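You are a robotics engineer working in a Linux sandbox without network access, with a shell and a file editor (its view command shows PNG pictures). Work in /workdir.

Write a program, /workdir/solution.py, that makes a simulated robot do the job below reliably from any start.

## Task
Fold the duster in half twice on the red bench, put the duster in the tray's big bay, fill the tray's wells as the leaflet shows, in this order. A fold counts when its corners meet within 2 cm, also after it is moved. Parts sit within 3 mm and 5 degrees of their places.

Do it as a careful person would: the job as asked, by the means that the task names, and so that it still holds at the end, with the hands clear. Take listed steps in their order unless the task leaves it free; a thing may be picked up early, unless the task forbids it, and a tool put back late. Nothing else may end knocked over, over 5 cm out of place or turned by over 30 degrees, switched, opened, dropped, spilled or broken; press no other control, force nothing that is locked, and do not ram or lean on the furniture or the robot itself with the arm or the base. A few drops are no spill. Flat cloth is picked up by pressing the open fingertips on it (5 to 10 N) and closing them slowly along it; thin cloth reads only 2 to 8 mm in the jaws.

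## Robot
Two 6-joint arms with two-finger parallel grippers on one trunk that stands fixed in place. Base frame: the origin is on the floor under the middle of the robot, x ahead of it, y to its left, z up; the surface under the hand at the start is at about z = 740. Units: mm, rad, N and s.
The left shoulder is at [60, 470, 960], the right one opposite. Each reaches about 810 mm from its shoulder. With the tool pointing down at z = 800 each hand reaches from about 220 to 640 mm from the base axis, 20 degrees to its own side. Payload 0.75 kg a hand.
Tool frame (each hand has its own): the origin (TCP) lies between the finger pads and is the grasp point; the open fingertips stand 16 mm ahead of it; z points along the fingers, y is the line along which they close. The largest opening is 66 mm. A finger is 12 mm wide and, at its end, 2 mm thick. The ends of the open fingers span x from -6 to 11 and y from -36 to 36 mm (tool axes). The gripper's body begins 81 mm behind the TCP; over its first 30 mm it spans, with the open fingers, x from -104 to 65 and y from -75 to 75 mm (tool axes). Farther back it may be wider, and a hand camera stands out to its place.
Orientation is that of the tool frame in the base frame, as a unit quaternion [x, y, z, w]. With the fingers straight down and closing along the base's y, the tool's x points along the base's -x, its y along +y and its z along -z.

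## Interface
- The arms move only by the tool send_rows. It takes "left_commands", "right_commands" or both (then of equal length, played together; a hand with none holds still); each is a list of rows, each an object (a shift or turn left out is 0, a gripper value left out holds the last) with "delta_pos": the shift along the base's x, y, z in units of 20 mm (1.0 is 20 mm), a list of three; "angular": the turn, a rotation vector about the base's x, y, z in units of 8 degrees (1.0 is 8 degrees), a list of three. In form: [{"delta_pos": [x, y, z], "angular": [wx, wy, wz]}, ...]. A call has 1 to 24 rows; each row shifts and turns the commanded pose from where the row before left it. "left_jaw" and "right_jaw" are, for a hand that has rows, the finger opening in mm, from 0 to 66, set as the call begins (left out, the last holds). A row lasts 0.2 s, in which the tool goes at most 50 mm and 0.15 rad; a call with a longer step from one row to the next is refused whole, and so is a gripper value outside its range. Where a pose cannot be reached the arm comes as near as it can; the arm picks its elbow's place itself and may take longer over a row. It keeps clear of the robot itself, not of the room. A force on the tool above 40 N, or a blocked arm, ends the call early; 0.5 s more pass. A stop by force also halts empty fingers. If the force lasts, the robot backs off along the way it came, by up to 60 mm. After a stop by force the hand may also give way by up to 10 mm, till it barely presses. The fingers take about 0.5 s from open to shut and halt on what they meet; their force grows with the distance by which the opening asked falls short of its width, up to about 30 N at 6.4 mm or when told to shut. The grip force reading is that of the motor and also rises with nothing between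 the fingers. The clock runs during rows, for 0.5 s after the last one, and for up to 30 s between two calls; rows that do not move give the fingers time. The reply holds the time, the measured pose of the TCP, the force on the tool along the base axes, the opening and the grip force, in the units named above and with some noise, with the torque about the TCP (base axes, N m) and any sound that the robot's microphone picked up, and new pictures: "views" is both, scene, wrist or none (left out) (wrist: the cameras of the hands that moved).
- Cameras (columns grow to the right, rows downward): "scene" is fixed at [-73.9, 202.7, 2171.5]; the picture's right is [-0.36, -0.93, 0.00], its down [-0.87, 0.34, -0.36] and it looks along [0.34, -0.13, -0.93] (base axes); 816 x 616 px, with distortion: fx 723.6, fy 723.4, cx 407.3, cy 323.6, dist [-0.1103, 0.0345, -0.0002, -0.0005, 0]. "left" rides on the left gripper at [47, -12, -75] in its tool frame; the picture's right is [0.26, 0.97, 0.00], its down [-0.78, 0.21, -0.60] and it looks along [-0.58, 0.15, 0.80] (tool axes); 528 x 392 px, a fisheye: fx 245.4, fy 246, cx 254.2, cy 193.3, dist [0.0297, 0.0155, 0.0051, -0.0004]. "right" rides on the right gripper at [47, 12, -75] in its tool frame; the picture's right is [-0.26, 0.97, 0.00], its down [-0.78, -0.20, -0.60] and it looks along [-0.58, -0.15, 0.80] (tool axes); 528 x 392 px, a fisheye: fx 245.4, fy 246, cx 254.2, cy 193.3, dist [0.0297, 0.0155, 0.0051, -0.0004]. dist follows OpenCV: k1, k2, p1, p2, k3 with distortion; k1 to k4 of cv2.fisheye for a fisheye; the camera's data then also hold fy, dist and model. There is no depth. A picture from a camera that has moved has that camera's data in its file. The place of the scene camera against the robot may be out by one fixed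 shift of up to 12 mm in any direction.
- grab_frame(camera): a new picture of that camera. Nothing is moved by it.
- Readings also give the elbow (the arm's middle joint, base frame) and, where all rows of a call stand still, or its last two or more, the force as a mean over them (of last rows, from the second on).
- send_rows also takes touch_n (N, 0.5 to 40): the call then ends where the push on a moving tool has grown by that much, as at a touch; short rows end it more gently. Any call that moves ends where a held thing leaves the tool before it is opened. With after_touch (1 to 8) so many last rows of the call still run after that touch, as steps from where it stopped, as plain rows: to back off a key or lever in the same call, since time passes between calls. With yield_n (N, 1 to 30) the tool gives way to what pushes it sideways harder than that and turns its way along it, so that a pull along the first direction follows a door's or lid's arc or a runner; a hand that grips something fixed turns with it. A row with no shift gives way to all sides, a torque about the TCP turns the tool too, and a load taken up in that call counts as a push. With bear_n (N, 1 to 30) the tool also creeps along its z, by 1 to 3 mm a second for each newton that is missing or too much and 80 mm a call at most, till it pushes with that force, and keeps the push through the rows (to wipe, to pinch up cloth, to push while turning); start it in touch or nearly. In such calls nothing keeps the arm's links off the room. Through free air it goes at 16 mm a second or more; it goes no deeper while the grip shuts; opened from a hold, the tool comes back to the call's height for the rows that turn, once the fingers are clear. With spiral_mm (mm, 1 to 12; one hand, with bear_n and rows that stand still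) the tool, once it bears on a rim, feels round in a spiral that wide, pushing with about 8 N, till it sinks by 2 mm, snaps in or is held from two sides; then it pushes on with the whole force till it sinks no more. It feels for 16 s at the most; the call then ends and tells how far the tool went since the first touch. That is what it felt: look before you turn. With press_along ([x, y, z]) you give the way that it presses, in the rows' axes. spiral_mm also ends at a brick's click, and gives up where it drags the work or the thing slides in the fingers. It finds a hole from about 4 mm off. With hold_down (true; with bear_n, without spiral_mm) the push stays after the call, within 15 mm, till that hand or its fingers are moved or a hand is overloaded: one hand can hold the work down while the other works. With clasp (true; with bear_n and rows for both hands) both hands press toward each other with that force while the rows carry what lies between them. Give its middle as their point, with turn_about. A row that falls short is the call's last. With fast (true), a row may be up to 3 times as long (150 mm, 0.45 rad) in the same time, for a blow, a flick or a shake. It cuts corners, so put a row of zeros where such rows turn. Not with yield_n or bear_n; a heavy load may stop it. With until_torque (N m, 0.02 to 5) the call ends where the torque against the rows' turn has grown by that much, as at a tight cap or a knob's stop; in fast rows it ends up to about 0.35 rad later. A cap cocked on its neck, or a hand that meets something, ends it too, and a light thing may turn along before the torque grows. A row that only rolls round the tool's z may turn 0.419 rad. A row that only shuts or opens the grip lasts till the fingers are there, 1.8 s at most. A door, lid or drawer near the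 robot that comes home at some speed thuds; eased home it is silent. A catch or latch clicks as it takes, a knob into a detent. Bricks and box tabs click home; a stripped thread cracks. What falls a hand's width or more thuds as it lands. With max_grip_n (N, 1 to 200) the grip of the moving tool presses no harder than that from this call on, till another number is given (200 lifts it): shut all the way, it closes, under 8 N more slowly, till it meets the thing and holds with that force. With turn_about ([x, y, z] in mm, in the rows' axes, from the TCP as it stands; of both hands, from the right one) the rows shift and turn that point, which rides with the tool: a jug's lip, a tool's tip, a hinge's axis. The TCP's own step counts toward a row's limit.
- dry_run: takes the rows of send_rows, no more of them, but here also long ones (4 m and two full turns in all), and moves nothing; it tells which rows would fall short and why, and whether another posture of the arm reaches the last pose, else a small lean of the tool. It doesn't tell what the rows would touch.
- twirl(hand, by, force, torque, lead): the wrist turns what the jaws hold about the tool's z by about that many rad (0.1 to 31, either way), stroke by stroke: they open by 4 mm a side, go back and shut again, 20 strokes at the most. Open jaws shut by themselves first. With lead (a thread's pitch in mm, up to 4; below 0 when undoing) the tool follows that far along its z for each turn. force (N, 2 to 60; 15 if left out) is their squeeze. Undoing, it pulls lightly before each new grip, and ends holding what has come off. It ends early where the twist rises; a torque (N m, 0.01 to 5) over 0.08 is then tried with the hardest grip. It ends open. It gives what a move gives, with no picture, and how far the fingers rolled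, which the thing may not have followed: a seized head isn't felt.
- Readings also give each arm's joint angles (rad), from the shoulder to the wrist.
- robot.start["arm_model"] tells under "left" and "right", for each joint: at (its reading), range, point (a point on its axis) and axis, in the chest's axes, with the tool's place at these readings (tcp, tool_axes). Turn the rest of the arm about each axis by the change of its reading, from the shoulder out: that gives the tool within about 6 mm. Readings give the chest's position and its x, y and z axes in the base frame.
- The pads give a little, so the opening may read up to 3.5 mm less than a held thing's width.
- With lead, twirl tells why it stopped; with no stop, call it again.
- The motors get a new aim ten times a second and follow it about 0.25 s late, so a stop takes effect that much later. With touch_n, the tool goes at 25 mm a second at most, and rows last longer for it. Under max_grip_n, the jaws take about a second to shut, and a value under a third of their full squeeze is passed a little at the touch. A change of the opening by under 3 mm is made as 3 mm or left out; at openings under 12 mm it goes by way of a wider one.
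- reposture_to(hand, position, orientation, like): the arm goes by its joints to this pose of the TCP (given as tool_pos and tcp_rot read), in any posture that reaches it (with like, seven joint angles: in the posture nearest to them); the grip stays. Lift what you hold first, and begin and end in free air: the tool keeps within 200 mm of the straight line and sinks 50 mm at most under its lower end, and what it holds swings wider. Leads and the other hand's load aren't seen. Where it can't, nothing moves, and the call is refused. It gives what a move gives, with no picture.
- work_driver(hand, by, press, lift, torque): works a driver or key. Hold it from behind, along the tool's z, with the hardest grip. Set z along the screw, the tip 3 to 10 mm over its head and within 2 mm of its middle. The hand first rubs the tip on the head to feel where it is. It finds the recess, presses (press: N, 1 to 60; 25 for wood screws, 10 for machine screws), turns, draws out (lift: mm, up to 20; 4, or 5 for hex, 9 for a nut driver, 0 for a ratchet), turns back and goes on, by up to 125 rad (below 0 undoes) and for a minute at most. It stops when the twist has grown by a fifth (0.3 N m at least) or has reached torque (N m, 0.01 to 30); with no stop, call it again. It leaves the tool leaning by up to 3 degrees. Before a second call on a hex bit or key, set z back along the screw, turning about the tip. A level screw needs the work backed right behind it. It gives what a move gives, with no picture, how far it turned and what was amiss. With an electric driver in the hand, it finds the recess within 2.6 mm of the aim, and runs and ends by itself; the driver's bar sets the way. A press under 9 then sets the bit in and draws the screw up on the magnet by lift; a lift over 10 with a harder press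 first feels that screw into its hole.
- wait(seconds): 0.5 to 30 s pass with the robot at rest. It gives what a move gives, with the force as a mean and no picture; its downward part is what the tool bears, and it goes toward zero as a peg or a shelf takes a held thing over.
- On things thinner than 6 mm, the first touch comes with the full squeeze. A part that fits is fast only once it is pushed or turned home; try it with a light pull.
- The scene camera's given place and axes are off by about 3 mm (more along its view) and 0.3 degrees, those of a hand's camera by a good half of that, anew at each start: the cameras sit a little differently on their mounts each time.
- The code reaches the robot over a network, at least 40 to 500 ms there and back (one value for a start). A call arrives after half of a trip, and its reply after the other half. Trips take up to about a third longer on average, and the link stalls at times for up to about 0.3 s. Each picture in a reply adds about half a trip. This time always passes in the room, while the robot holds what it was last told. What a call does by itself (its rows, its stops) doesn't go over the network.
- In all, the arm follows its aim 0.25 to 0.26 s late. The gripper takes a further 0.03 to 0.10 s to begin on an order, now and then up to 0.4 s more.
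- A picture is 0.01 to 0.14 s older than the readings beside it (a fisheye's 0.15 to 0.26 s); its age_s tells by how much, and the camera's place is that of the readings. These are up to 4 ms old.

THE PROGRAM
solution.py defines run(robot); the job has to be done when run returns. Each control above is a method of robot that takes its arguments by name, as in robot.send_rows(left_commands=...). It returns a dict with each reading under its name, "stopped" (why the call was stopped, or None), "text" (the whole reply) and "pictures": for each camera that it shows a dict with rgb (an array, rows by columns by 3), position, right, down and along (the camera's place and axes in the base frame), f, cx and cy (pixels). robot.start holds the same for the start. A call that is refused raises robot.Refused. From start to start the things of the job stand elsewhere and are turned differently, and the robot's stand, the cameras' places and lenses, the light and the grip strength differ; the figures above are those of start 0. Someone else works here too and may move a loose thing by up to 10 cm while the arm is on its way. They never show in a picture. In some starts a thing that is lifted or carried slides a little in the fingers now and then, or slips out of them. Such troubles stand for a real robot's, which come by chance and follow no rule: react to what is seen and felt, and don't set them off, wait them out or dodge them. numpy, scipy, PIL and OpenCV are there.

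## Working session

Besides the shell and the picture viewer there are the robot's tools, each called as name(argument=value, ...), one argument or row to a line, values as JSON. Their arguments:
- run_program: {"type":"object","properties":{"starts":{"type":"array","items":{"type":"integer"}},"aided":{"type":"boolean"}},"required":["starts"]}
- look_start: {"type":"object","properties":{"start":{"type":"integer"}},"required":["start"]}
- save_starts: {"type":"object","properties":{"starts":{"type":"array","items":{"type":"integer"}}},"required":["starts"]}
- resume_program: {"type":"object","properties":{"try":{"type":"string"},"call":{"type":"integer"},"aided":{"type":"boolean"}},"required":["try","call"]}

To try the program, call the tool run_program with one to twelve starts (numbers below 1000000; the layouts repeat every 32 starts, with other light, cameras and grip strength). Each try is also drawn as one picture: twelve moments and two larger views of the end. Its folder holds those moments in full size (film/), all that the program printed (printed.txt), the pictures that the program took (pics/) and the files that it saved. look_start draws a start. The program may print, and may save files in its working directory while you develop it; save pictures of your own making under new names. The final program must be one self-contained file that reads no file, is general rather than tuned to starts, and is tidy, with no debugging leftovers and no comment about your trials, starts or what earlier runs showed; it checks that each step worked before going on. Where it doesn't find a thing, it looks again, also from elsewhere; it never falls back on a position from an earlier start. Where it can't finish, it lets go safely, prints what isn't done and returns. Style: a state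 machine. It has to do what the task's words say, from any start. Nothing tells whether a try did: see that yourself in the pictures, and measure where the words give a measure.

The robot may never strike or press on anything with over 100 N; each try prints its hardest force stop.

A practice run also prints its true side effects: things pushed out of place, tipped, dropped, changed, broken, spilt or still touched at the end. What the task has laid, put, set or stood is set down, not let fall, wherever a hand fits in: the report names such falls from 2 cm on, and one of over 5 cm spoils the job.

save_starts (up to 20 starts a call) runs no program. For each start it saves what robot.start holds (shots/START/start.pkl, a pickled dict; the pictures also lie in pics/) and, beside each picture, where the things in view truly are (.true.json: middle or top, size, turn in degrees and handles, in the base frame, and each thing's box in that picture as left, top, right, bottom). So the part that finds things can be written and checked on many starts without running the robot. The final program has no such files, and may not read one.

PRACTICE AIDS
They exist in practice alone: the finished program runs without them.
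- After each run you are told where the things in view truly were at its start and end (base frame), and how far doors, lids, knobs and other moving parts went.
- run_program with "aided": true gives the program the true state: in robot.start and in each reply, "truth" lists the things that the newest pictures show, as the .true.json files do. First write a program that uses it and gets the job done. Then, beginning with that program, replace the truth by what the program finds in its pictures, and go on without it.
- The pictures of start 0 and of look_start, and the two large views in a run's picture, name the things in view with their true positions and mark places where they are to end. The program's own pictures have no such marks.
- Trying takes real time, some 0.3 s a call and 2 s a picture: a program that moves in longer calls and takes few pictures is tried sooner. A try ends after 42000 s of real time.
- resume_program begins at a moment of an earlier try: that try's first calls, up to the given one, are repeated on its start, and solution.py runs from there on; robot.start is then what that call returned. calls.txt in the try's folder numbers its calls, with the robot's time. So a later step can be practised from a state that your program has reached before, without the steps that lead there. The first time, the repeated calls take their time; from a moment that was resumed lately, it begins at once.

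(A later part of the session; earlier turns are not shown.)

View /workdir/tmp/a.png

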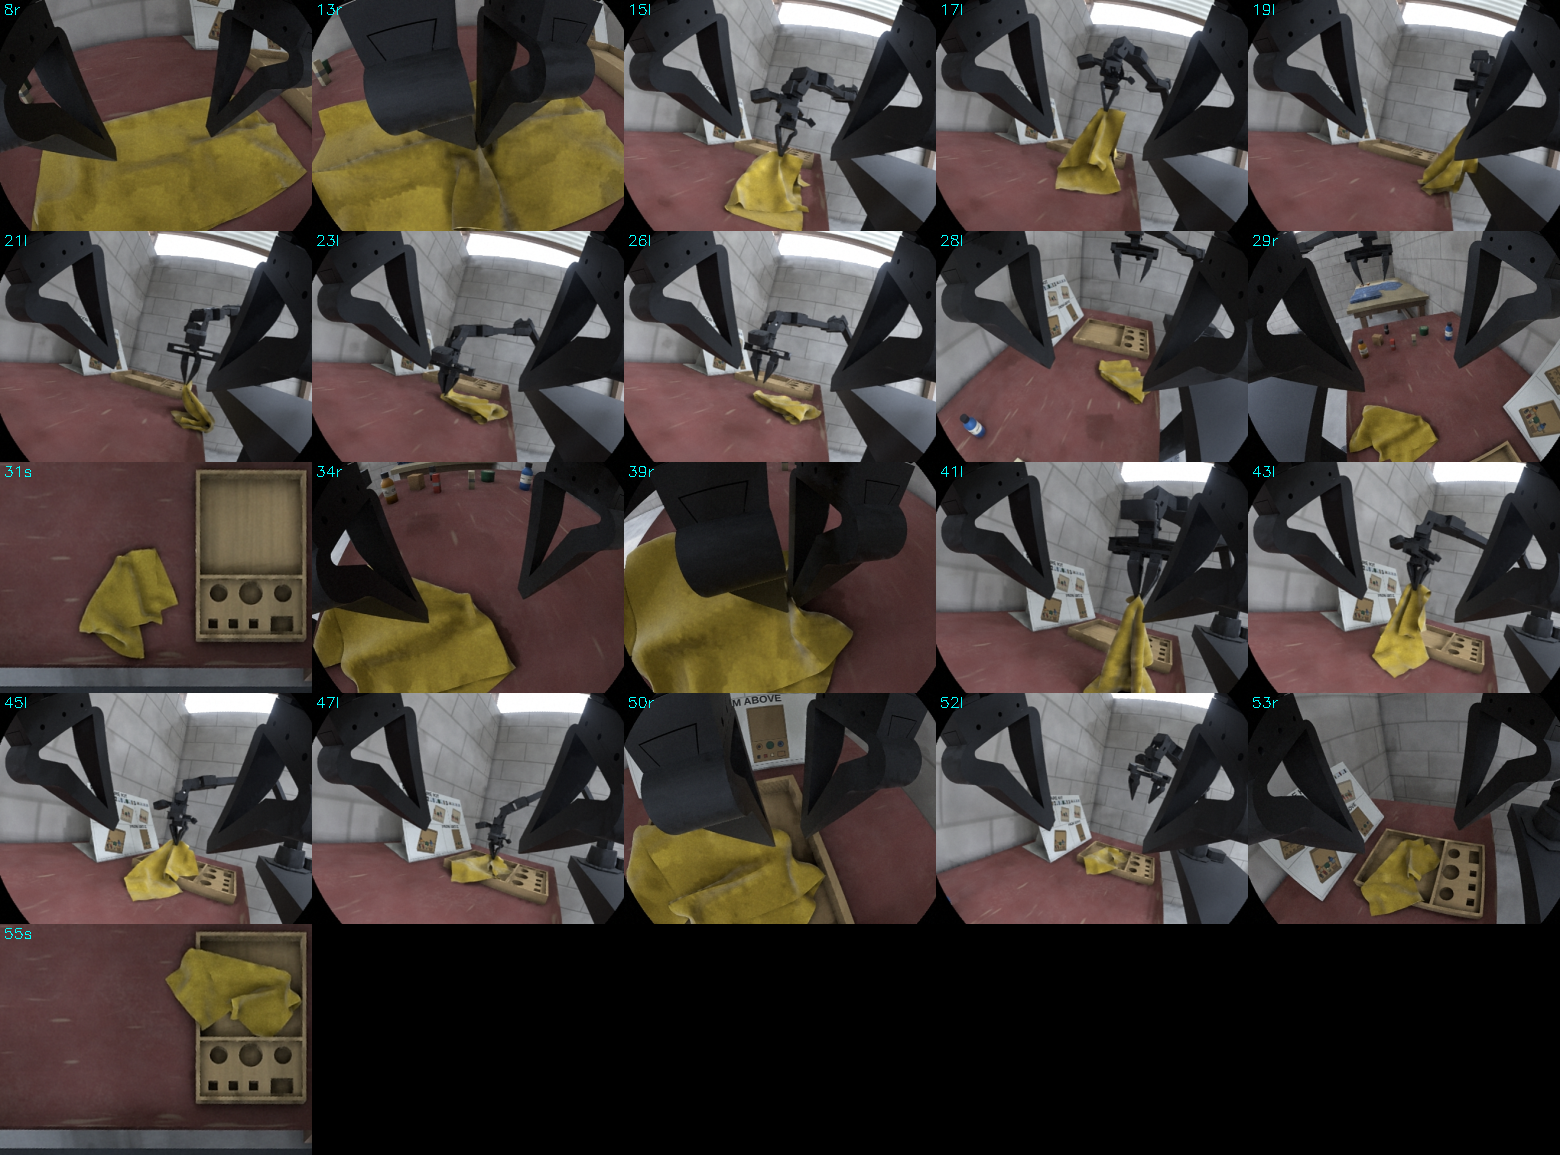

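```bash
cd /workdir/dev; ls; wc -l src/*; cat build.sh; cat src/00_head.py src/10_geom.py src/20_arm.py
```

```text
a1.py
a2.py
build.sh
cal.py
cl.py
common.py
devtail.py
exp1.py
exp10.py
exp2.py
exp3.py
exp4.py
exp5.py
exp6.py
exp7.py
exp8.py
exp9.py
fing.py
fit.py
fit2.py
fit3.py
g.npy
h1.py
j1.py
kin.py
lane.py
lg.py
lib.py
m1.py
mkcal.py
p1.py
p2.py
p3.py
poses.pkl
sol.py
src
t1.py
t2.py
t3.py
t4.py
v1.py
v2.py
v3.py
   45 src/00_head.py
  143 src/10_geom.py
  254 src/20_arm.py
   58 src/25_mask.py
   88 src/27_room.py
  240 src/30_world.py
   87 src/35_survey.py
  131 src/40_cloth.py
  400 src/45_fold.py
  268 src/50_shapes.py
  266 src/55_parts.py
 1980 total
#!/bin/bash
# build.sh [experiment.py]  -> dev build ; build.sh final -> clean build
cd /workdir/dev
python3 - "$@" <<'P'
import sys,glob,re
src='\n\n'.join(open(f).read().rstrip('\n')+'\n' for f in sorted(glob.glob('src/*.py')))
open('sol.py','w').write(src+'\ndef dbg(*a):\n    if VERBOSE: print(*a)\nVERBOSE=False\ndef keep(*a): pass\n')
if sys.argv[1:]==['final']:
    src=''.join(l for l in src.splitlines(True) if not re.match(r'\s*(dbg|keep)\(',l))
    open('../solution.py','w').write(src)
elif sys.argv[1:]:
    open('../solution.py','w').write(src+open('devtail.py').read()+''.join(open(f).read() for f in sys.argv[1:])+'\nrun=_wrap(run)\n')
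P
"""Pack the wood care kit: spread and fold the duster, stow it, then fill the tray's wells.

Lengths are in mm and angles in rad. Places are given in the base frame; each arm is
calibrated against the bench and the tray, so that its true pose is known.
"""
import copy
import itertools
from dataclasses import dataclass, field

import cv2
import numpy as np
from scipy import ndimage
from scipy.optimize import least_squares
from scipy.spatial.transform import Rotation

BENCH_Z = 740.0
BENCH_SIZE = (700.0, 1300.0)
TRAY_SIZE = (356.0, 232.0)
TRAY_RIM_Z = BENCH_Z + 32
TRAY_PLATE_Z = BENCH_Z + 24
TRAY_FLOOR_Z = BENCH_Z + 8
BIG_BAY = (63.0, 0.0, 214.0, 216.0)     # middle and size in the tray's frame
WELL_BAY = (-111.0, 0.0, 118.0, 216.0)

# The leaflet's plan in the order of its steps: middle and size of each part's well.
WELLS = {
    "beeswax tin": (-80.0, 0.0, 50.0),
    "soap bottle": (-80.0, -68.0, 38.0),
    "oil bottle": (-80.0, 68.0, 38.0),
    "cork rubber": (-145.0, -66.0, 32.0, 48.0),
    "cream filler stick": (-145.0, -6.0, 20.0, 20.0),
    "red filler stick": (-145.0, 37.0, 20.0, 20.0),
    "black filler stick": (-145.0, 80.0, 20.0, 20.0),
}

HANDS = ("left", "right")
OPEN = 66.0
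TIP = 16.0
UP = np.array([0.0, 0.0, 1.0])
DOWN = np.diag([-1.0, 1.0, -1.0])
DEG = np.pi / 180


class Trouble(Exception):
    """A step could not be carried out."""
# ---------------------------------------------------------------- geometry

def rot_z(a):
    c, s = np.cos(a), np.sin(a)
    return np.array([[c, -s, 0], [s, c, 0], [0, 0, 1]])


def rot_y(a):
    c, s = np.cos(a), np.sin(a)
    return np.array([[c, 0, s], [0, 1, 0], [-s, 0, c]])


def turn(vector):
    return cv2.Rodrigues(np.array(vector, float))[0]


def turn_of(matrix):
    return Rotation.from_matrix(matrix).as_rotvec()


def norm(v):
    return np.linalg.norm(v, axis=-1)


def unit(v):
    v = np.asarray(v, float)
    return v / np.maximum(norm(v), 1e-9)[..., None]


def wrap(angle, period=2 * np.pi):
    return (angle + period / 2) % period - period / 2


def heading(v):
    return np.arctan2(v[1], v[0])


def along(angle):
    return np.array([np.cos(angle), np.sin(angle), 0.0])


def at_height(p, z):
    return np.array([p[0], p[1], z], float)


def attitude(yaw, tilt=(0.0, 0.0, 0.0)):
    """Tool axes: pointing down, the camera facing along yaw, then tipped by a level turn."""
    return turn(tilt) @ rot_z(yaw) @ DOWN


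def leaning(direction, angle):
    """The level turn that swings downward fingers toward a heading."""
    return along(direction - np.pi / 2) * angle


def tilt_of(axes):
    z = axes[:, 2]
    return leaning(heading(z), np.arccos(np.clip(-z[2], -1, 1)))


def yaw_of(axes):
    return heading(-(turn(-tilt_of(axes)) @ axes)[:, 0])


def to_world(place, points):
    """Points of a level frame at place = (x, y, yaw) in the base frame."""
    return np.asarray(points, float) @ rot_z(place[2]).T + at_height(place, 0)


def to_local(place, points):
    return (np.asarray(points, float) - at_height(place, 0)) @ rot_z(place[2])


def segment_distance(points, a, b):
    share = np.clip((points - a) @ (b - a) / max((b - a) @ (b - a), 1e-9), 0, 1)
    return norm(points - a - np.multiply.outer(share, b - a))


class View:
    """A picture with its camera's place and lens."""

    def __init__(self, picture):
        self.rgb = np.ascontiguousarray(picture["rgb"])
        self.position = np.array(picture["position"], float)
        u, _, v = np.linalg.svd(np.array([picture[k] for k in ("right", "down", "along")]).T)
        self.axes = u @ v
        self.focal = np.array([picture["f"], picture.get("fy", picture["f"])], float)
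        self.centre = np.array([picture["cx"], picture["cy"]], float)
        self.dist = np.array(picture.get("dist", np.zeros(5)), float)
        self.fisheye = picture.get("model") == "fisheye"
        self.clear = np.ones(self.rgb.shape[:2], np.uint8)
        self.maps = {}
        self.reading = None
        self.tool = None

    def placed(self, position, axes):
        other = copy.copy(self)
        other.position, other.axes = position, axes
        return other

    def nudged(self, change):
        return self.placed(self.position + change[:3], turn(change[3:] * DEG) @ self.axes)

    def project(self, points):
        q = (np.asarray(points, float) - self.position) @ self.axes
        if self.fisheye:
            r = np.hypot(q[..., 0], q[..., 1]) + 1e-9
            t = np.arctan2(r, q[..., 2])
            scale = t * np.polyval([*self.dist[::-1], 1], np.minimum(t * t, 3)) / r
            return q[..., :2] * scale[..., None] * self.focal + self.centre
        depth = np.maximum(q[..., 2], 1)
        x, y = q[..., 0] / depth, q[..., 1] / depth
        k1, k2, p1, p2, k3 = self.dist
        r2 = np.minimum(x * x + y * y, 1.5)
        gain = 1 + r2 * (k1 + r2 * (k2 + r2 * k3)) + np.clip(2 * (p1 * y + p2 * x), -.1, .1)
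        return np.stack([x * gain + p2 * r2, y * gain + p1 * r2], -1) * self.focal + self.centre

    def rays(self, pixels):
        pixels = np.asarray(pixels, float)
        lens = np.array([[self.focal[0], 0, self.centre[0]],
                         [0, self.focal[1], self.centre[1]], [0, 0, 1]])
        undistort = cv2.fisheye.undistortPoints if self.fisheye else cv2.undistortPoints
        flat = undistort(pixels.reshape(-1, 1, 2).copy(), lens, self.dist).reshape(-1, 2)
        rays = unit(np.c_[flat, np.ones(len(flat))]) @ self.axes.T
        return rays.reshape(pixels.shape[:-1] + (3,))

    def hit(self, pixels, z):
        rays = self.rays(pixels)
        reach = (z - self.position[2]) / np.minimum(rays[..., 2], -1e-3)
        return self.position + rays * reach[..., None]

    def sample(self, image, points, mode=cv2.INTER_LINEAR):
        return sample(image, self.project(points), mode)

    def sees(self, points):
        return self.sample(self.clear, points, cv2.INTER_NEAREST) > 0


def sample(image, pixels, mode=cv2.INTER_LINEAR):
    """Values of an image at an array of pixels; zero outside it."""
    grid = np.clip(pixels, -99, 9999).astype(np.float32)
    values = cv2.remap(image, grid.reshape(-1, grid.shape[-2], 2), None, mode)
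    return values.reshape(grid.shape[:-1] + image.shape[2:])
# ---------------------------------------------------------------- arms

UPPER_ARM = np.array([60.0, 0.0, 300.0])
FOREARM = 300.0
HAND_LENGTH = 199.7
JOINT_FRICTION = np.array([2.2, 14.0, 6.5, 1.0, 3.0, 3.0]) * 1e-3   # as lag behind the aim


class Arm:
    """Kinematics of one arm, its readings, and the error between read and true poses.

    The error holds six joint offsets, a shift and turn of the shoulder, and a shift and
    turn of the camera on its mount (mm and degrees).
    """

    def __init__(self, name, start):
        model = start["arm_model"][name]
        self.name = name
        self.side = 1 if name == "left" else -1
        self.shoulder = np.round(start["chest position"]) + model["point"][1]
        self.signs = np.array([-self.side, 1, 1, -self.side, 1, -self.side])
        self.low, self.high = np.delete(model["range"], 2, axis=0).T
        self.error = np.zeros(18)
        self.lag = np.zeros(6)
        self.read(start)
        self.resync()
        view = View(start["pictures"][name])
        p, axes = self.read_pose
        self.mount = (view.position - p) @ axes, axes.T @ view.axes

    def read(self, reply):
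        self.read_pose = (np.array(reply[self.name + "_tool_pos"], float),
                          Rotation.from_quat(reply[self.name + "_tcp_rot"]).as_matrix())
        self.joints = np.delete(reply[self.name + "_joint angles"], 2) * self.signs
        self.gap = reply[self.name + "_finger_gap"]
        self.force = np.array(reply.get(self.name + "_mean force", reply[self.name + "_ft_force"]))
        self.p, self.axes = self.true_pose(*self.read_pose, self.joints)

    def resync(self):
        """Take the pose that the arm has come to rest in as the one it aims at."""
        self.p, self.axes = self.true_pose(*self.read_pose, self.joints)
        self.aim = self.p, self.axes
        self.aim_joints = self.solve(*self.read_pose)
        self.command = self.offset(*self.read_pose, self.aim_joints,
                                   self.sag(self.aim_joints) + self.lag)

    def chain(self, q):
        """Elbow, wrist, TCP and the axes of the forearm's end and of the tool."""
        axes = rot_z(q[0]) @ rot_y(q[1])
        elbow = self.shoulder + axes @ UPPER_ARM
        fore = axes @ rot_y(q[2]) @ rot_z(q[3])
        wrist = elbow + fore[:, 2] * FOREARM
        tool = fore @ rot_y(q[4]) @ rot_z(q[5])
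        return elbow, wrist, wrist + tool[:, 2] * HAND_LENGTH, fore, tool

    def solve(self, p, axes):
        """Joint angles for a read pose; the elbow is straight where it is too far."""
        wrist = p - axes[:, 2] * HAND_LENGTH - self.shoulder
        upper, crook = norm(UPPER_ARM), np.arctan2(UPPER_ARM[0], UPPER_ARM[2])
        cosine = (wrist @ wrist - upper ** 2 - FOREARM ** 2) / (2 * upper * FOREARM)
        bend = np.arccos(np.clip(cosine, -1, 1))
        lift = (np.arctan2(norm(wrist[:2]), wrist[2])
                - np.arctan2(FOREARM * np.sin(bend), upper + FOREARM * np.cos(bend)))
        rest = (rot_z(heading(wrist)) @ rot_y(lift + bend)).T @ axes
        return np.array([heading(wrist), lift - crook, bend + crook, heading(rest[:, 2]),
                         np.arccos(np.clip(rest[2, 2], -1, 1)), np.arctan2(rest[2, 1], -rest[2, 0])])

    def slack(self, p, axes):
        """The least angle by which a true pose keeps the joints off their ends, and the
        elbow and the wrist from standing straight."""
        q = self.as_read(p, axes)[2]
        return min(*(q - self.low - 0.05), *(self.high - q - 0.05), (q[2] - 0.42) / 2,
                   q[4] - 0.2, 1.45 - abs(q[3]))

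    def reaches(self, p, axes):
        return self.slack(p, axes) > 0.02

    def offset(self, p, axes, q, change):
        before, after = self.chain(q), self.chain(q + change)
        return p + after[2] - before[2], after[4] @ before[4].T @ axes

    def sag(self, q):
        """How far the joints' aims must lead for the arm to hang at q."""
        elbow, wrist, _, fore, tool = self.chain(q)
        out, hand = along(q[0]), tool[:, 2] * 100
        moment = np.cross(hand, -UP) @ fore
        return -1e-6 * np.array([
            0, out @ (12 * (elbow - self.shoulder) + 49 * (wrist + hand - self.shoulder)),
            13 * out @ (wrist + hand - elbow), 50 * moment[2], 86 * moment[1], 0])

    def true_pose(self, p, axes, q, error=None):
        error = self.error if error is None else error
        p, axes = self.offset(p, axes, q, error[:6] * DEG)
        base = turn(error[9:12] * DEG)
        return self.shoulder + error[6:9] + base @ (p - self.shoulder), base @ axes

    def as_read(self, p, axes):
        """The readings (place, axes, joints) at which the tool truly has this pose."""
        read_p, read_axes = p, axes
        for _ in range(3):
            got_p, got_axes = self.true_pose(read_p, read_axes, self.solve(read_p, read_axes))
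            read_p, read_axes = read_p + p - got_p, read_axes @ got_axes.T @ axes
        read_axes = turn(turn_of(read_axes))
        return read_p, read_axes, self.solve(read_p, read_axes)

    def locate(self, view, error=None):
        """The view of this hand's camera from where it truly was."""
        error = self.error if error is None else error
        p, axes = self.true_pose(*view.reading, error)
        view = view.placed(p + axes @ (self.mount[0] + error[12:15]),
                           axes @ turn(error[15:] * DEG) @ self.mount[1])
        view.tool = p, axes
        return view

    def view(self, picture):
        view = View(picture)
        axes = view.axes @ self.mount[1].T
        view.reading = view.position - axes @ self.mount[0], axes, self.joints
        view.clear = finger_free(view.placed(*self.mount), self.gap)
        return self.locate(view)

    def bearing(self, p):
        return heading(p - self.shoulder)

    def eased(self, p, yaw, tilt=(0.0, 0.0, 0.0), most=60 * DEG, tip=0.0):
        """The pose with the point tip mm ahead of the TCP at p, leaning outward as little as
        it must beyond the given tilt; None where it is out of reach."""
        for lean in np.arange(0, most + 1e-6, 2.5 * DEG):
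            axes = attitude(yaw, tilt + leaning(self.bearing(p), lean))
            if self.reaches(p - axes[:, 2] * tip, axes):
                return p - axes[:, 2] * tip, axes
        return None

    def gazing(self, p, target, below=22 * DEG):
        """A pose at p whose camera has the target this far off the fingers' direction."""
        sight = np.asarray(target, float) - p
        slope = np.arctan2(norm(sight[:2]) + 47, 75 - sight[2])
        poses = (self.eased(np.array(p, float), heading(sight),
                            leaning(heading(sight), (slope - below) * share))
                 for share in (1, 0.8, 0.6, 0.4, 0))
        return next(filter(None, poses), None)

    @property
    def rest(self):
        return np.array([270.0, self.side * 490.0, 1010.0]), attitude(0)

    def spell(self, p, axes):
        """A pose as seven numbers that can be blended without passing the wrist's end."""
        bearing = self.bearing(p)
        return np.r_[p, bearing + wrap(yaw_of(axes) - bearing), tilt_of(axes)]

    def way(self, start, end, count):
        """Poses from start to end: straight, or by the joints where that would flip the wrist."""
        marks = np.linspace(self.spell(*start), self.spell(*end), count + 1)[1:]
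        poses = [(mark[:3], attitude(mark[3], mark[4:])) for mark in marks]
        least = min(self.slack(*start), self.slack(*end), 0) - 0.06
        if all(self.slack(*pose) > least for pose in poses[::2]):
            return poses
        dbg("by joints", self.name, start[0], end[0])
        joints = np.linspace(self.as_read(*start)[2], self.as_read(*end)[2], count + 1)[1:]
        return [self.true_pose(*self.chain(q)[2::2], q) for q in joints]

    def row_to(self, p, axes):
        """The row that brings the tool to a true pose, allowing for sag and friction."""
        read_p, read_axes, q = self.as_read(p, axes)
        self.lag = np.clip(self.lag + 12 * (q - self.aim_joints), -JOINT_FRICTION, JOINT_FRICTION)
        command = self.offset(read_p, read_axes, q, self.sag(q) + self.lag)
        row = np.r_[command[0] - self.command[0], turn_of(command[1] @ self.command[1].T)]
        self.aim, self.aim_joints, self.command = (p, axes), q, command
        return row


class Rig:
    """Moves the arms between true poses and takes pictures."""

    def __init__(self, robot):
        self.robot = robot
        self.left, self.right = (Arm(name, robot.start) for name in HANDS)
        self.arms = self.left, self.right
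        self.scene_error = np.zeros(6)
        self.halt = None

    def other(self, arm):
        return self.left if arm is self.right else self.right

    def take(self, reply):
        for arm in self.arms:
            arm.read(reply)
        short = [key for key in reply if "out of reach" in key]
        self.halt = reply["stopped"] or (short[0] if short else None)

    def send(self, rows, jaws=None, **options):
        """Play rows (arm -> array) in as many calls as it takes; False if they were cut short."""
        for arm, gap in (jaws or {}).items():
            options[arm.name + "_jaw"] = float(np.clip(gap, 0, OPEN))
        count = len(next(iter(rows.values())))
        for part in np.array_split(np.arange(count), -(-count // 24)):
            for arm, table in rows.items():
                options[arm.name + "_commands"] = [
                    {"delta_pos": (row[:3] / 20).tolist(), "angular": (row[3:] / (8 * DEG)).tolist()}
                    for row in np.asarray(table, float)[part]]
            self.take(self.robot.send_rows(**options))
            if self.halt:
                for arm in rows:
                    arm.resync()
                return False
        return True

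    def move(self, routes, speed=180.0, jaws=None, free=True, rest=1, **options):
        """Lead arms through their waypoints (arm -> list of true poses), keeping in step.

        After a free move the arm is taken to be where it was aimed, so that the next move
        makes up for what it missed. Without free, a miss stays on as a push.
        """
        rows = {arm: [] for arm in routes}
        for leg in zip(*routes.values()):
            spans = [arm.spell(*pose) - arm.spell(*arm.aim) for arm, pose in zip(routes, leg)]
            count = int(np.ceil(max(max(norm(s[:3]) / (0.2 * speed), norm(s[3:]) / 0.125, 0.5)
                                    for s in spans)))
            for poses in zip(*[arm.way(arm.aim, pose, count) for arm, pose in zip(routes, leg)]):
                row = {arm: arm.row_to(*pose) for arm, pose in zip(routes, poses)}
                pieces = 1 + int(max(max(norm(r[:3]) / 49, norm(r[3:]) / 0.148) for r in row.values()))
                for arm in routes:
                    rows[arm] += [row[arm] / pieces] * pieces
        done = self.send({arm: table + [np.zeros(6)] * rest for arm, table in rows.items()},
                         jaws, **options)
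        if free:
            for arm in routes:
                arm.resync()
        return done

    def settle(self, poses, within=1.5, tries=3):
        """Correct arms in free air (arm -> true pose) till they are there."""
        for _ in range(tries):
            off = {arm: [pose] for arm, pose in poses.items()
                   if norm(arm.p - pose[0]) > within
                   or norm(turn_of(pose[1] @ arm.axes.T)) > within * 0.7 * DEG}
            if not off:
                return
            self.move(off)

    def grip(self, jaws, rows=3, **options):
        return self.send({arm: np.zeros((rows, 6)) for arm in jaws}, jaws, **options)

    def look(self, arm):
        return arm.view(self.robot.grab_frame(camera=arm.name)["pictures"][arm.name])

    def scene_view(self, picture):
        view = View(picture).nudged(self.scene_error)
        view.clear = arm_free(view, {arm: arm.joints for arm in self.arms})
        return view

    def overview(self):
        return self.scene_view(self.robot.grab_frame(camera="scene")["pictures"]["scene"])
```

```bash
cd /workdir/dev; cat src/25_mask.py src/27_room.py src/30_world.py
```

```text
# ---------------------------------------------------------------- what the robot hides

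# Two convex pieces of a finger in tool axes, y counted outward from its pad.
FINGER = (
    np.array([(6, 0, 17), (-7, 0, 17), (6, 5, 17), (-7, 5, 17),
              (32, 1, -58), (-22, 1, -58), (16, 24, -25), (-14, 24, -25)], float),
    np.array([(19, 12, -20), (12, 32, -20), (-14, 34, -17), (15, 43, -28), (-16, 43, -28),
              (24, 38, -75), (-24, 38, -75), (36, 0, -75), (-24, 0, -75)], float),
)
BALL = unit([v for v in itertools.product((-1, 0, 1), repeat=3) if any(v)])


def box_corners(*spans):
    return np.array(list(itertools.product(*spans)), float)


GRIPPER = (box_corners((-35, 65), (-78, 78), (-200, -70)),
           box_corners((-135, 0), (-35, 35), (-190, -80)),
           np.r_[box_corners((-25, 36), (-72, 72), (-75, -20)),
                 box_corners((-8, 8), (-38, 38), (17,))])


def blot_out(mask, view, corners):
    """Clear the pixels of a mask that a convex body with these corners covers."""
    if view.fisheye:
        corners = np.linspace(corners[:, None], corners[None], 5).reshape(-1, 3)
        corners = corners[(corners - view.position) @ view.axes[:, 2] > -20]
    if len(corners):
        pixels = np.clip(view.project(corners), -9999, 9999).astype(np.int32)
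        cv2.fillConvexPoly(mask, cv2.convexHull(pixels), 0)


def finger_free(view, gap):
    """The pixels of a hand's camera (placed in tool axes) that show the room."""
    rows, columns = np.indices(view.clear.shape)
    mask = (np.hypot(columns - view.centre[0], rows - view.centre[1]) < 1.12 * view.focal[0])
    mask = mask.astype(np.uint8)
    for piece, side in itertools.product(FINGER, (1, -1)):
        blot_out(mask, view, (piece + [0, gap / 2, 0]) * [1, side, 1])
    mask[-28:] = 0
    return cv2.erode(mask, disc(6), borderValue=0)


def arm_free(view, postures):
    """The clear pixels of a view that arms at these joint angles leave uncovered."""
    mask = view.clear.copy()
    for arm, q in postures.items():
        elbow, wrist, tcp, _, axes = arm.chain(q)
        for a, b, radius in ((arm.shoulder - 100 * UP, arm.shoulder, 85),
                             (arm.shoulder, elbow, 75), (elbow, elbow, 105), (elbow, wrist, 58)):
            blot_out(mask, view, np.r_[a + BALL * radius, b + BALL * radius])
        for piece in GRIPPER:
            blot_out(mask, view, tcp + piece @ axes.T)
    return mask


def disc(radius):
    return cv2.getStructuringElement(cv2.MORPH_ELLIPSE, (2 * int(radius) + 1,) * 2)
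# ---------------------------------------------------------------- room for the hands

@dataclass
class Block:
    """An upright obstacle: its place (x, y, yaw), its diameter or two sides, and its top."""
    place: tuple
    size: tuple
    top: float

    def distance(self, points):
        return np.maximum(outside_by(to_local(self.place, points), 0, 0, *self.size),
                          np.asarray(points)[..., 2] - self.top)


SHOULDER_BEAM = Block((60, 0, 0), (244, 1200), 865)
TRAVEL_Z = BENCH_Z + 160


def lattice(*spans, step):
    return box_corners(*(np.linspace(a, b, 2 + int((b - a) / step)) for a, b in spans))


# The hand behind the fingers in tool axes: rail, camera, bracket and wrist.
HAND_BOXES = np.array([((-35, 35), (-76, 76), (-110, -68)), ((35, 66), (-30, 30), (-110, -70)),
                       ((-133, -35), (-28, 28), (-145, -85)), ((-38, 38), (-38, 38), (-235, -110))])
HAND_BODY = np.concatenate([lattice(*box, step=28) for box in HAND_BOXES])
FINGER_BODY = np.concatenate([(piece[:, None] + piece[None])[np.triu_indices(len(piece))] / 2
                              for piece in FINGER])


def hand_points(pose, gap):
    finger = FINGER_BODY + [0, gap / 2, 0]
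    return pose[0] + np.r_[HAND_BODY, finger, finger * [1, -1, 1]] @ pose[1].T


def room(pose, gap, blocks):
    """How far the hand keeps from the blocks, and its body from the bench."""
    points = hand_points(pose, gap)
    return min(points[:len(HAND_BODY), 2].min() - BENCH_Z - 5,
               SHOULDER_BEAM.distance(points).min() - 12,
               *(block.distance(points).min() for block in blocks))


def apart(first, second, gap):
    """The distance between two hands."""
    def one_way(pose, other):
        points = (hand_points(other, gap) - pose[0]) @ pose[1]
        return min(norm(points - np.clip(points, *box.T)).min() for box in HAND_BOXES)
    return min(one_way(first, second), one_way(second, first))


def pitched(p, yaw, pitch, tip=0.0):
    """The pose with level jaws, leaning along yaw, whose point tip mm ahead of the TCP is at p."""
    axes = attitude(yaw, leaning(yaw, pitch))
    return np.asarray(p, float) - axes[:, 2] * tip, axes


def shifted(pose, by):
    return pose[0] + by, pose[1]


def best_pose(arm, p, cost, gap, blocks, tip=0.0, margin=8.0, yaws=np.arange(-180, 180, 7.5) * DEG,
              also=lambda pose: True):
    """The pose with level jaws at p of the least cost(yaw, pitch) that has reach and room."""
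    choices = itertools.product(yaws, np.arange(-50, 51, 5) * DEG)
    for price, yaw, pitch in sorted((cost(*choice), *choice) for choice in choices):
        if price == np.inf:
            break
        pose = pitched(p, yaw, pitch, tip)
        wrist = norm(pose[0] - pose[1][:, 2] * HAND_LENGTH - arm.shoulder)
        if wrist < 595 and room(pose, gap, blocks) > margin and arm.reaches(*pose) and also(pose):
            return pose
    return None


def aloft(arm, pose, z=TRAVEL_Z):
    """The pose raised to at least this height, drawn in toward the shoulder if it has to be."""
    p = at_height(pose[0], max(pose[0][2], z))
    for back in range(0, 90, 10):
        if arm.slack(p - along(arm.bearing(p)) * back, pose[1]) > -0.02:
            return p - along(arm.bearing(p)) * back, pose[1]
    return p, pose[1]


def travel(rig, poses, jaws=None, speed=220.0, **options):
    """Take hands to their poses (arm -> pose) over the top of what stands on the bench."""
    return rig.move({arm: [aloft(arm, arm.aim), aloft(arm, pose), pose]
                     for arm, pose in poses.items()}, speed, jaws, rest=2, **options)
# ---------------------------------------------------------------- colours and edges

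def hues(rgb):
    """Log red-to-green and green-to-blue ratios, which shade leaves nearly unchanged."""
    level = np.log(np.asarray(rgb, np.float32) + 2)
    return level[..., 0] - level[..., 1], level[..., 1] - level[..., 2]


def is_bench(rgb):
    red, yellow = hues(rgb)
    return (red > 0.27) & (red < 0.62) & (abs(yellow - 0.03) < 0.17)


def is_wood(rgb):
    red, yellow = hues(rgb)
    return (red > 0.05) & (red < 0.3) & (yellow > 0.18) & (yellow < 0.58)


def balanced(view):
    """The picture in the colours of a standard light, taken from the bench's paint."""
    rgb = view.rgb.astype(np.float32)
    small = cv2.blur(rgb, (3, 3))[::4, ::4]
    paint = small[is_bench(small) & (view.clear[::4, ::4] > 0) & (small[..., 0] > 45)]
    if len(paint) < 150:
        return rgb
    gain = np.array([100, 65, 63.5]) / np.median(paint, axis=0)
    level = gain.mean()
    return rgb * (np.clip(gain / level, 0.9, 1.1) * np.clip(level, 0.7, 1.45)).astype(np.float32)


def line_edge(a, b, normal, count, trim):
    """Samples of a straight edge: point, direction, and normal toward the brighter side."""
    a, b = np.asarray(a, float), np.asarray(b, float)
    way = unit(b - a)
    points = np.linspace(a + way * trim, b - way * trim, count)
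    return np.stack([points, np.tile(way, (count, 1)), np.tile(normal, (count, 1))], 1)


def rectangle_edges(x, y, length, width, z, count, trim, outward=1):
    corners = np.array([(1, -1, 0), (1, 1, 0), (-1, 1, 0), (-1, -1, 0)]) * [length / 2, width / 2, 0]
    return np.concatenate([
        line_edge(corners[i] + [x, y, z], corners[(i + 1) % 4] + [x, y, z],
                  along(i * np.pi / 2) * outward, count, trim) for i in range(4)])


def circle_edges(x, y, diameter, z, count):
    normals = np.array([along(a) for a in np.arange(count) * 2 * np.pi / count])
    return np.stack([normals * diameter / 2 + [x, y, z], np.cross(UP, normals), normals], 1)


BENCH_EDGES = rectangle_edges(0, 0, *BENCH_SIZE, BENCH_Z, 70, 10, outward=-1)
TRAY_OUTER_EDGES = rectangle_edges(0, 0, *TRAY_SIZE, TRAY_RIM_Z, 20, 8, outward=-1)
TRAY_INNER_EDGES = np.concatenate(
    [circle_edges(*well, TRAY_PLATE_Z, 24) if len(well) == 3
     else rectangle_edges(*well, TRAY_PLATE_Z, 5, 3) for well in WELLS.values()]
    + [rectangle_edges(*bay, TRAY_RIM_Z, 14, 8) for bay in (BIG_BAY, WELL_BAY)])


def snap(view, image, edges, reach, least):
    """Find, within reach pixels of each edge sample, where the image rises along its normal
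    (or, in a colour image, changes).

    Returns which samples were found, and their pixels and image normals.
    """
    start = view.project(edges[:, 0])
    way = unit(view.project(edges[:, 0] + edges[:, 1]) - start)
    normal = np.c_[way[:, 1], -way[:, 0]]
    normal *= np.sign((normal * (view.project(edges[:, 0] + edges[:, 2]) - start)).sum(1))[:, None]
    steps = np.arange(-reach - 1.5, reach + 1.6, 0.5)
    line = start[:, None] + normal[:, None] * steps[:, None]
    profile = sum(sample(image, line + k * way[:, None], cv2.INTER_CUBIC) for k in (-1.2, 0, 1.2)) / 3
    clear = sample(view.clear, line, cv2.INTER_NEAREST)[:, 2:-2]
    rise, steps = profile[:, 4:] - profile[:, :-4], steps[2:-2]
    if image.ndim == 3:
        rise = norm(rise - 0.5 * rise.mean(-1, keepdims=True))
    best = np.argmax((rise * clear * np.exp(-0.5 * (steps / reach) ** 2))[:, 1:-1], 1) + 1
    each = np.arange(len(best))
    before, peak, after = rise[each, best - 1], rise[each, best], rise[each, best + 1]
    shift = steps[best] + 0.25 * np.clip(
        (before - after) / np.minimum(before - 2 * peak + after, -1e-6), -2, 2)
    found = (clear[each, best] > 0) & (clear[:, len(steps) // 2] > 0) & (peak > least)
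    return found, (start + normal * shift[:, None])[found], normal[found]


def improve(blocks, x, mean, spread, scale, steps=1):
    """Robust Gauss-Newton steps. Each block is (indices of x, residuals of these values)."""
    x = np.array(x, float)
    for _ in range(steps):
        matrix, vector = np.diag(1 / spread ** 2), (x - mean) / spread ** 2
        for indices, residuals in blocks:
            now = residuals(x[indices])
            slopes = np.array([(residuals(x[indices] + step) - now) / step.sum()
                               for step in np.diag(spread[indices] * 1e-3)])
            weighted = slopes / (1 + (now / scale) ** 2)
            matrix[np.ix_(indices, indices)] += weighted @ slopes.T
            vector[indices] += weighted @ now
        x -= np.linalg.solve(matrix, vector)
    return x


# ---------------------------------------------------------------- bench, tray and calibration

class Grid:
    """A level raster over the bench; rows run along x and columns along y."""

    def __init__(self, xs, ys, step):
        self.origin, self.step = np.array([xs[0], ys[0]], float), step
        self.xy = np.stack(np.meshgrid(np.arange(*xs, step), np.arange(*ys, step), indexing="ij"), -1)

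    def points(self, z):
        return np.dstack([self.xy, np.full(self.xy.shape[:2], z)])

    def cell(self, points):
        """(column, row) of points, as pixels of an image on this grid."""
        return ((np.asarray(points)[..., :2] - self.origin) / self.step)[..., ::-1]

    def place(self, cells):
        return self.origin + np.asarray(cells, float)[..., ::-1] * self.step


def match_shape(grid, evidence, shape, radius, yaws):
    """The best score and place (x, y, yaw) of a weight pattern shape(local points)."""
    patch = Grid((-radius, radius + 1), (-radius, radius + 1), grid.step).points(0)
    best = -np.inf, None
    for yaw in yaws:
        weights = shape(patch @ rot_z(yaw)).astype(np.float32)
        scores = cv2.filter2D(evidence.astype(np.float32), -1, weights / abs(weights).sum(),
                              borderType=cv2.BORDER_CONSTANT)
        _, score, _, cell = cv2.minMaxLoc(scores)
        if score > best[0]:
            best = score, np.array([*grid.place(cell), yaw])
    return best


def outside_by(points, x, y, *size):
    """How far points lie outside a circle or a rectangle; negative inside."""
    if len(size) == 1:
        return norm(points[..., :2] - [x, y]) - size[0] / 2
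    return (abs(points[..., :2] - [x, y]) - np.array(size) / 2).max(-1)


def colour_evidence(views, points, test):
    """Between 1 where all views show the colour at these points and -1 where none does."""
    seen = [view.sees(points) for view in views]
    votes = sum((2.0 * test(view.sample(cv2.blur(balanced(view), (3, 3)), points)) - 1) * sees
                for view, sees in zip(views, seen))
    return votes / np.maximum(np.sum(seen, axis=0), 1)


def find_bench(views):
    def shape(p):
        out = outside_by(p, 0, 0, *BENCH_SIZE)
        return np.where(out < 0, 0.1 + 0.9 * (out > -60), -1.0 * (out < 60))

    grid = Grid((0, 1300), (-1100, 1100), 10)
    evidence = colour_evidence(views, grid.points(BENCH_Z), is_bench)
    score, place = match_shape(grid, evidence, shape, 800, np.arange(-30, 31, 1.5) * DEG)
    return place if score > 0.25 else None


def find_tray(views):
    def shape(p):
        out = outside_by(p, 0, 0, *TRAY_SIZE)
        return np.where(out < 0, 0.3 + 0.7 * (out > -24), -1.0 * (out < 24))

    def well_brightness(place):
        wells = to_world(place, [(x, y, TRAY_PLATE_Z) for x, y, *_ in WELLS.values()])
        seen = [view.sample(balanced(view)[..., 0], wells)[view.sees(wells)] for view in views]
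        return np.mean(np.r_[np.concatenate(seen), 100])

    grid = Grid((150, 1100), (-900, 900), 4)
    evidence = colour_evidence(views, grid.points(TRAY_PLATE_Z - 6), is_wood)
    score, place = match_shape(grid, evidence, shape, 244, np.arange(-90, 90, 2) * DEG)
    if score < 0.45:
        return None
    return min(place, place + [0, 0, np.pi], key=well_brightness)


def edge_images(view):
    """Images in which the bench's paint, the tray's wood and plain light stand out."""
    rgb = cv2.GaussianBlur(balanced(view), (0, 0), 0.7)
    light = rgb ** 1.7 / 43
    return light[..., 0] - light[..., 1], light[..., 1] - 0.48 * light[..., 0], light.mean(2)


def landmark_residuals(view, images, bench, tray, reach):
    """Match the bench's and tray's edges; gives residuals(view, bench, tray) in pixels."""
    def behind(edges, place):
        return ((to_local(place, view.position) - edges[:, 0]) * edges[:, 2]).sum(1) > 3

    def match(edges, place, image, least):
        world = edges @ rot_z(place[2]).T
        world[:, 0, :2] += place[:2]
        found, pixels, normals = snap(view, image, world, reach, least)
        return edges[found, 0], pixels, normals

    outline = TRAY_OUTER_EDGES.copy()
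    outline[~behind(outline, tray), 0, 2] = BENCH_Z
    groups = [match(BENCH_EDGES[behind(BENCH_EDGES, bench)], bench, images[0], 3),
              match(outline if reach > 4 else outline[behind(outline, tray)], tray, images[1], 4)]
    if reach <= 6:
        groups.append(match(TRAY_INNER_EDGES, tray, images[2], 6))
    on_bench, on_tray = groups[0][0], np.concatenate([g[0] for g in groups[1:]])
    pixels, normals = (np.concatenate([g[k] for g in groups]) for k in (1, 2))

    def residuals(view, bench, tray):
        points = np.r_[to_world(bench, on_bench), to_world(tray, on_tray)]
        return ((view.project(points) - pixels) * normals).sum(1)
    return residuals


ARM_SPREAD = np.r_[[1.0, 1.0, 1.0, 3.0, 2.0, 3.0], [3.0] * 3, [0.3] * 3, [2.0] * 3, [0.2] * 3]


def calibrate(rig, scene, hand_views, bench, tray):
    """Fit both arms' errors, the scene camera and the two places to all pictures at once.

    Returns the bench's and tray's places and each picture's typical miss in pixels.
    """
    x = np.r_[bench, tray, np.zeros(42)]
    mean = x.copy()
    spread = np.r_[[30, 30, 0.1] * 2, [8.0] * 3, [0.4] * 3, ARM_SPREAD, ARM_SPREAD]
    shots = [(np.r_[:12], scene.nudged, edge_images(scene))]
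    for arm, view in hand_views:
        first = 12 + 18 * rig.arms.index(arm)
        shots.append((np.r_[:6, first:first + 18],
                      lambda error, arm=arm, view=view: arm.locate(view, error), edge_images(view)))
    for reach in (36, 30, 22, 14, 9, 6, 4, 3, 2):
        blocks = []
        for indices, placed, images in shots:
            misses = landmark_residuals(placed(x[indices][6:]), images, x[:3], x[3:6],
                                        reach if len(indices) > 12 else min(reach, 10))
            blocks.append((indices, lambda v, misses=misses, placed=placed:
                           misses(placed(v[6:]), v[:3], v[3:6])))
        x = improve(blocks, x, mean, spread / max(1, reach / 6), max(0.5, reach / 5), steps=2)
    rig.scene_error = rig.scene_error + x[6:12]
    for arm, error in zip(rig.arms, (x[12:30], x[30:])):
        arm.error = error
        arm.resync()
    return x[:3], x[3:6], np.array([np.median(np.r_[abs(f(x[i])), 0]) for i, f in blocks])
```

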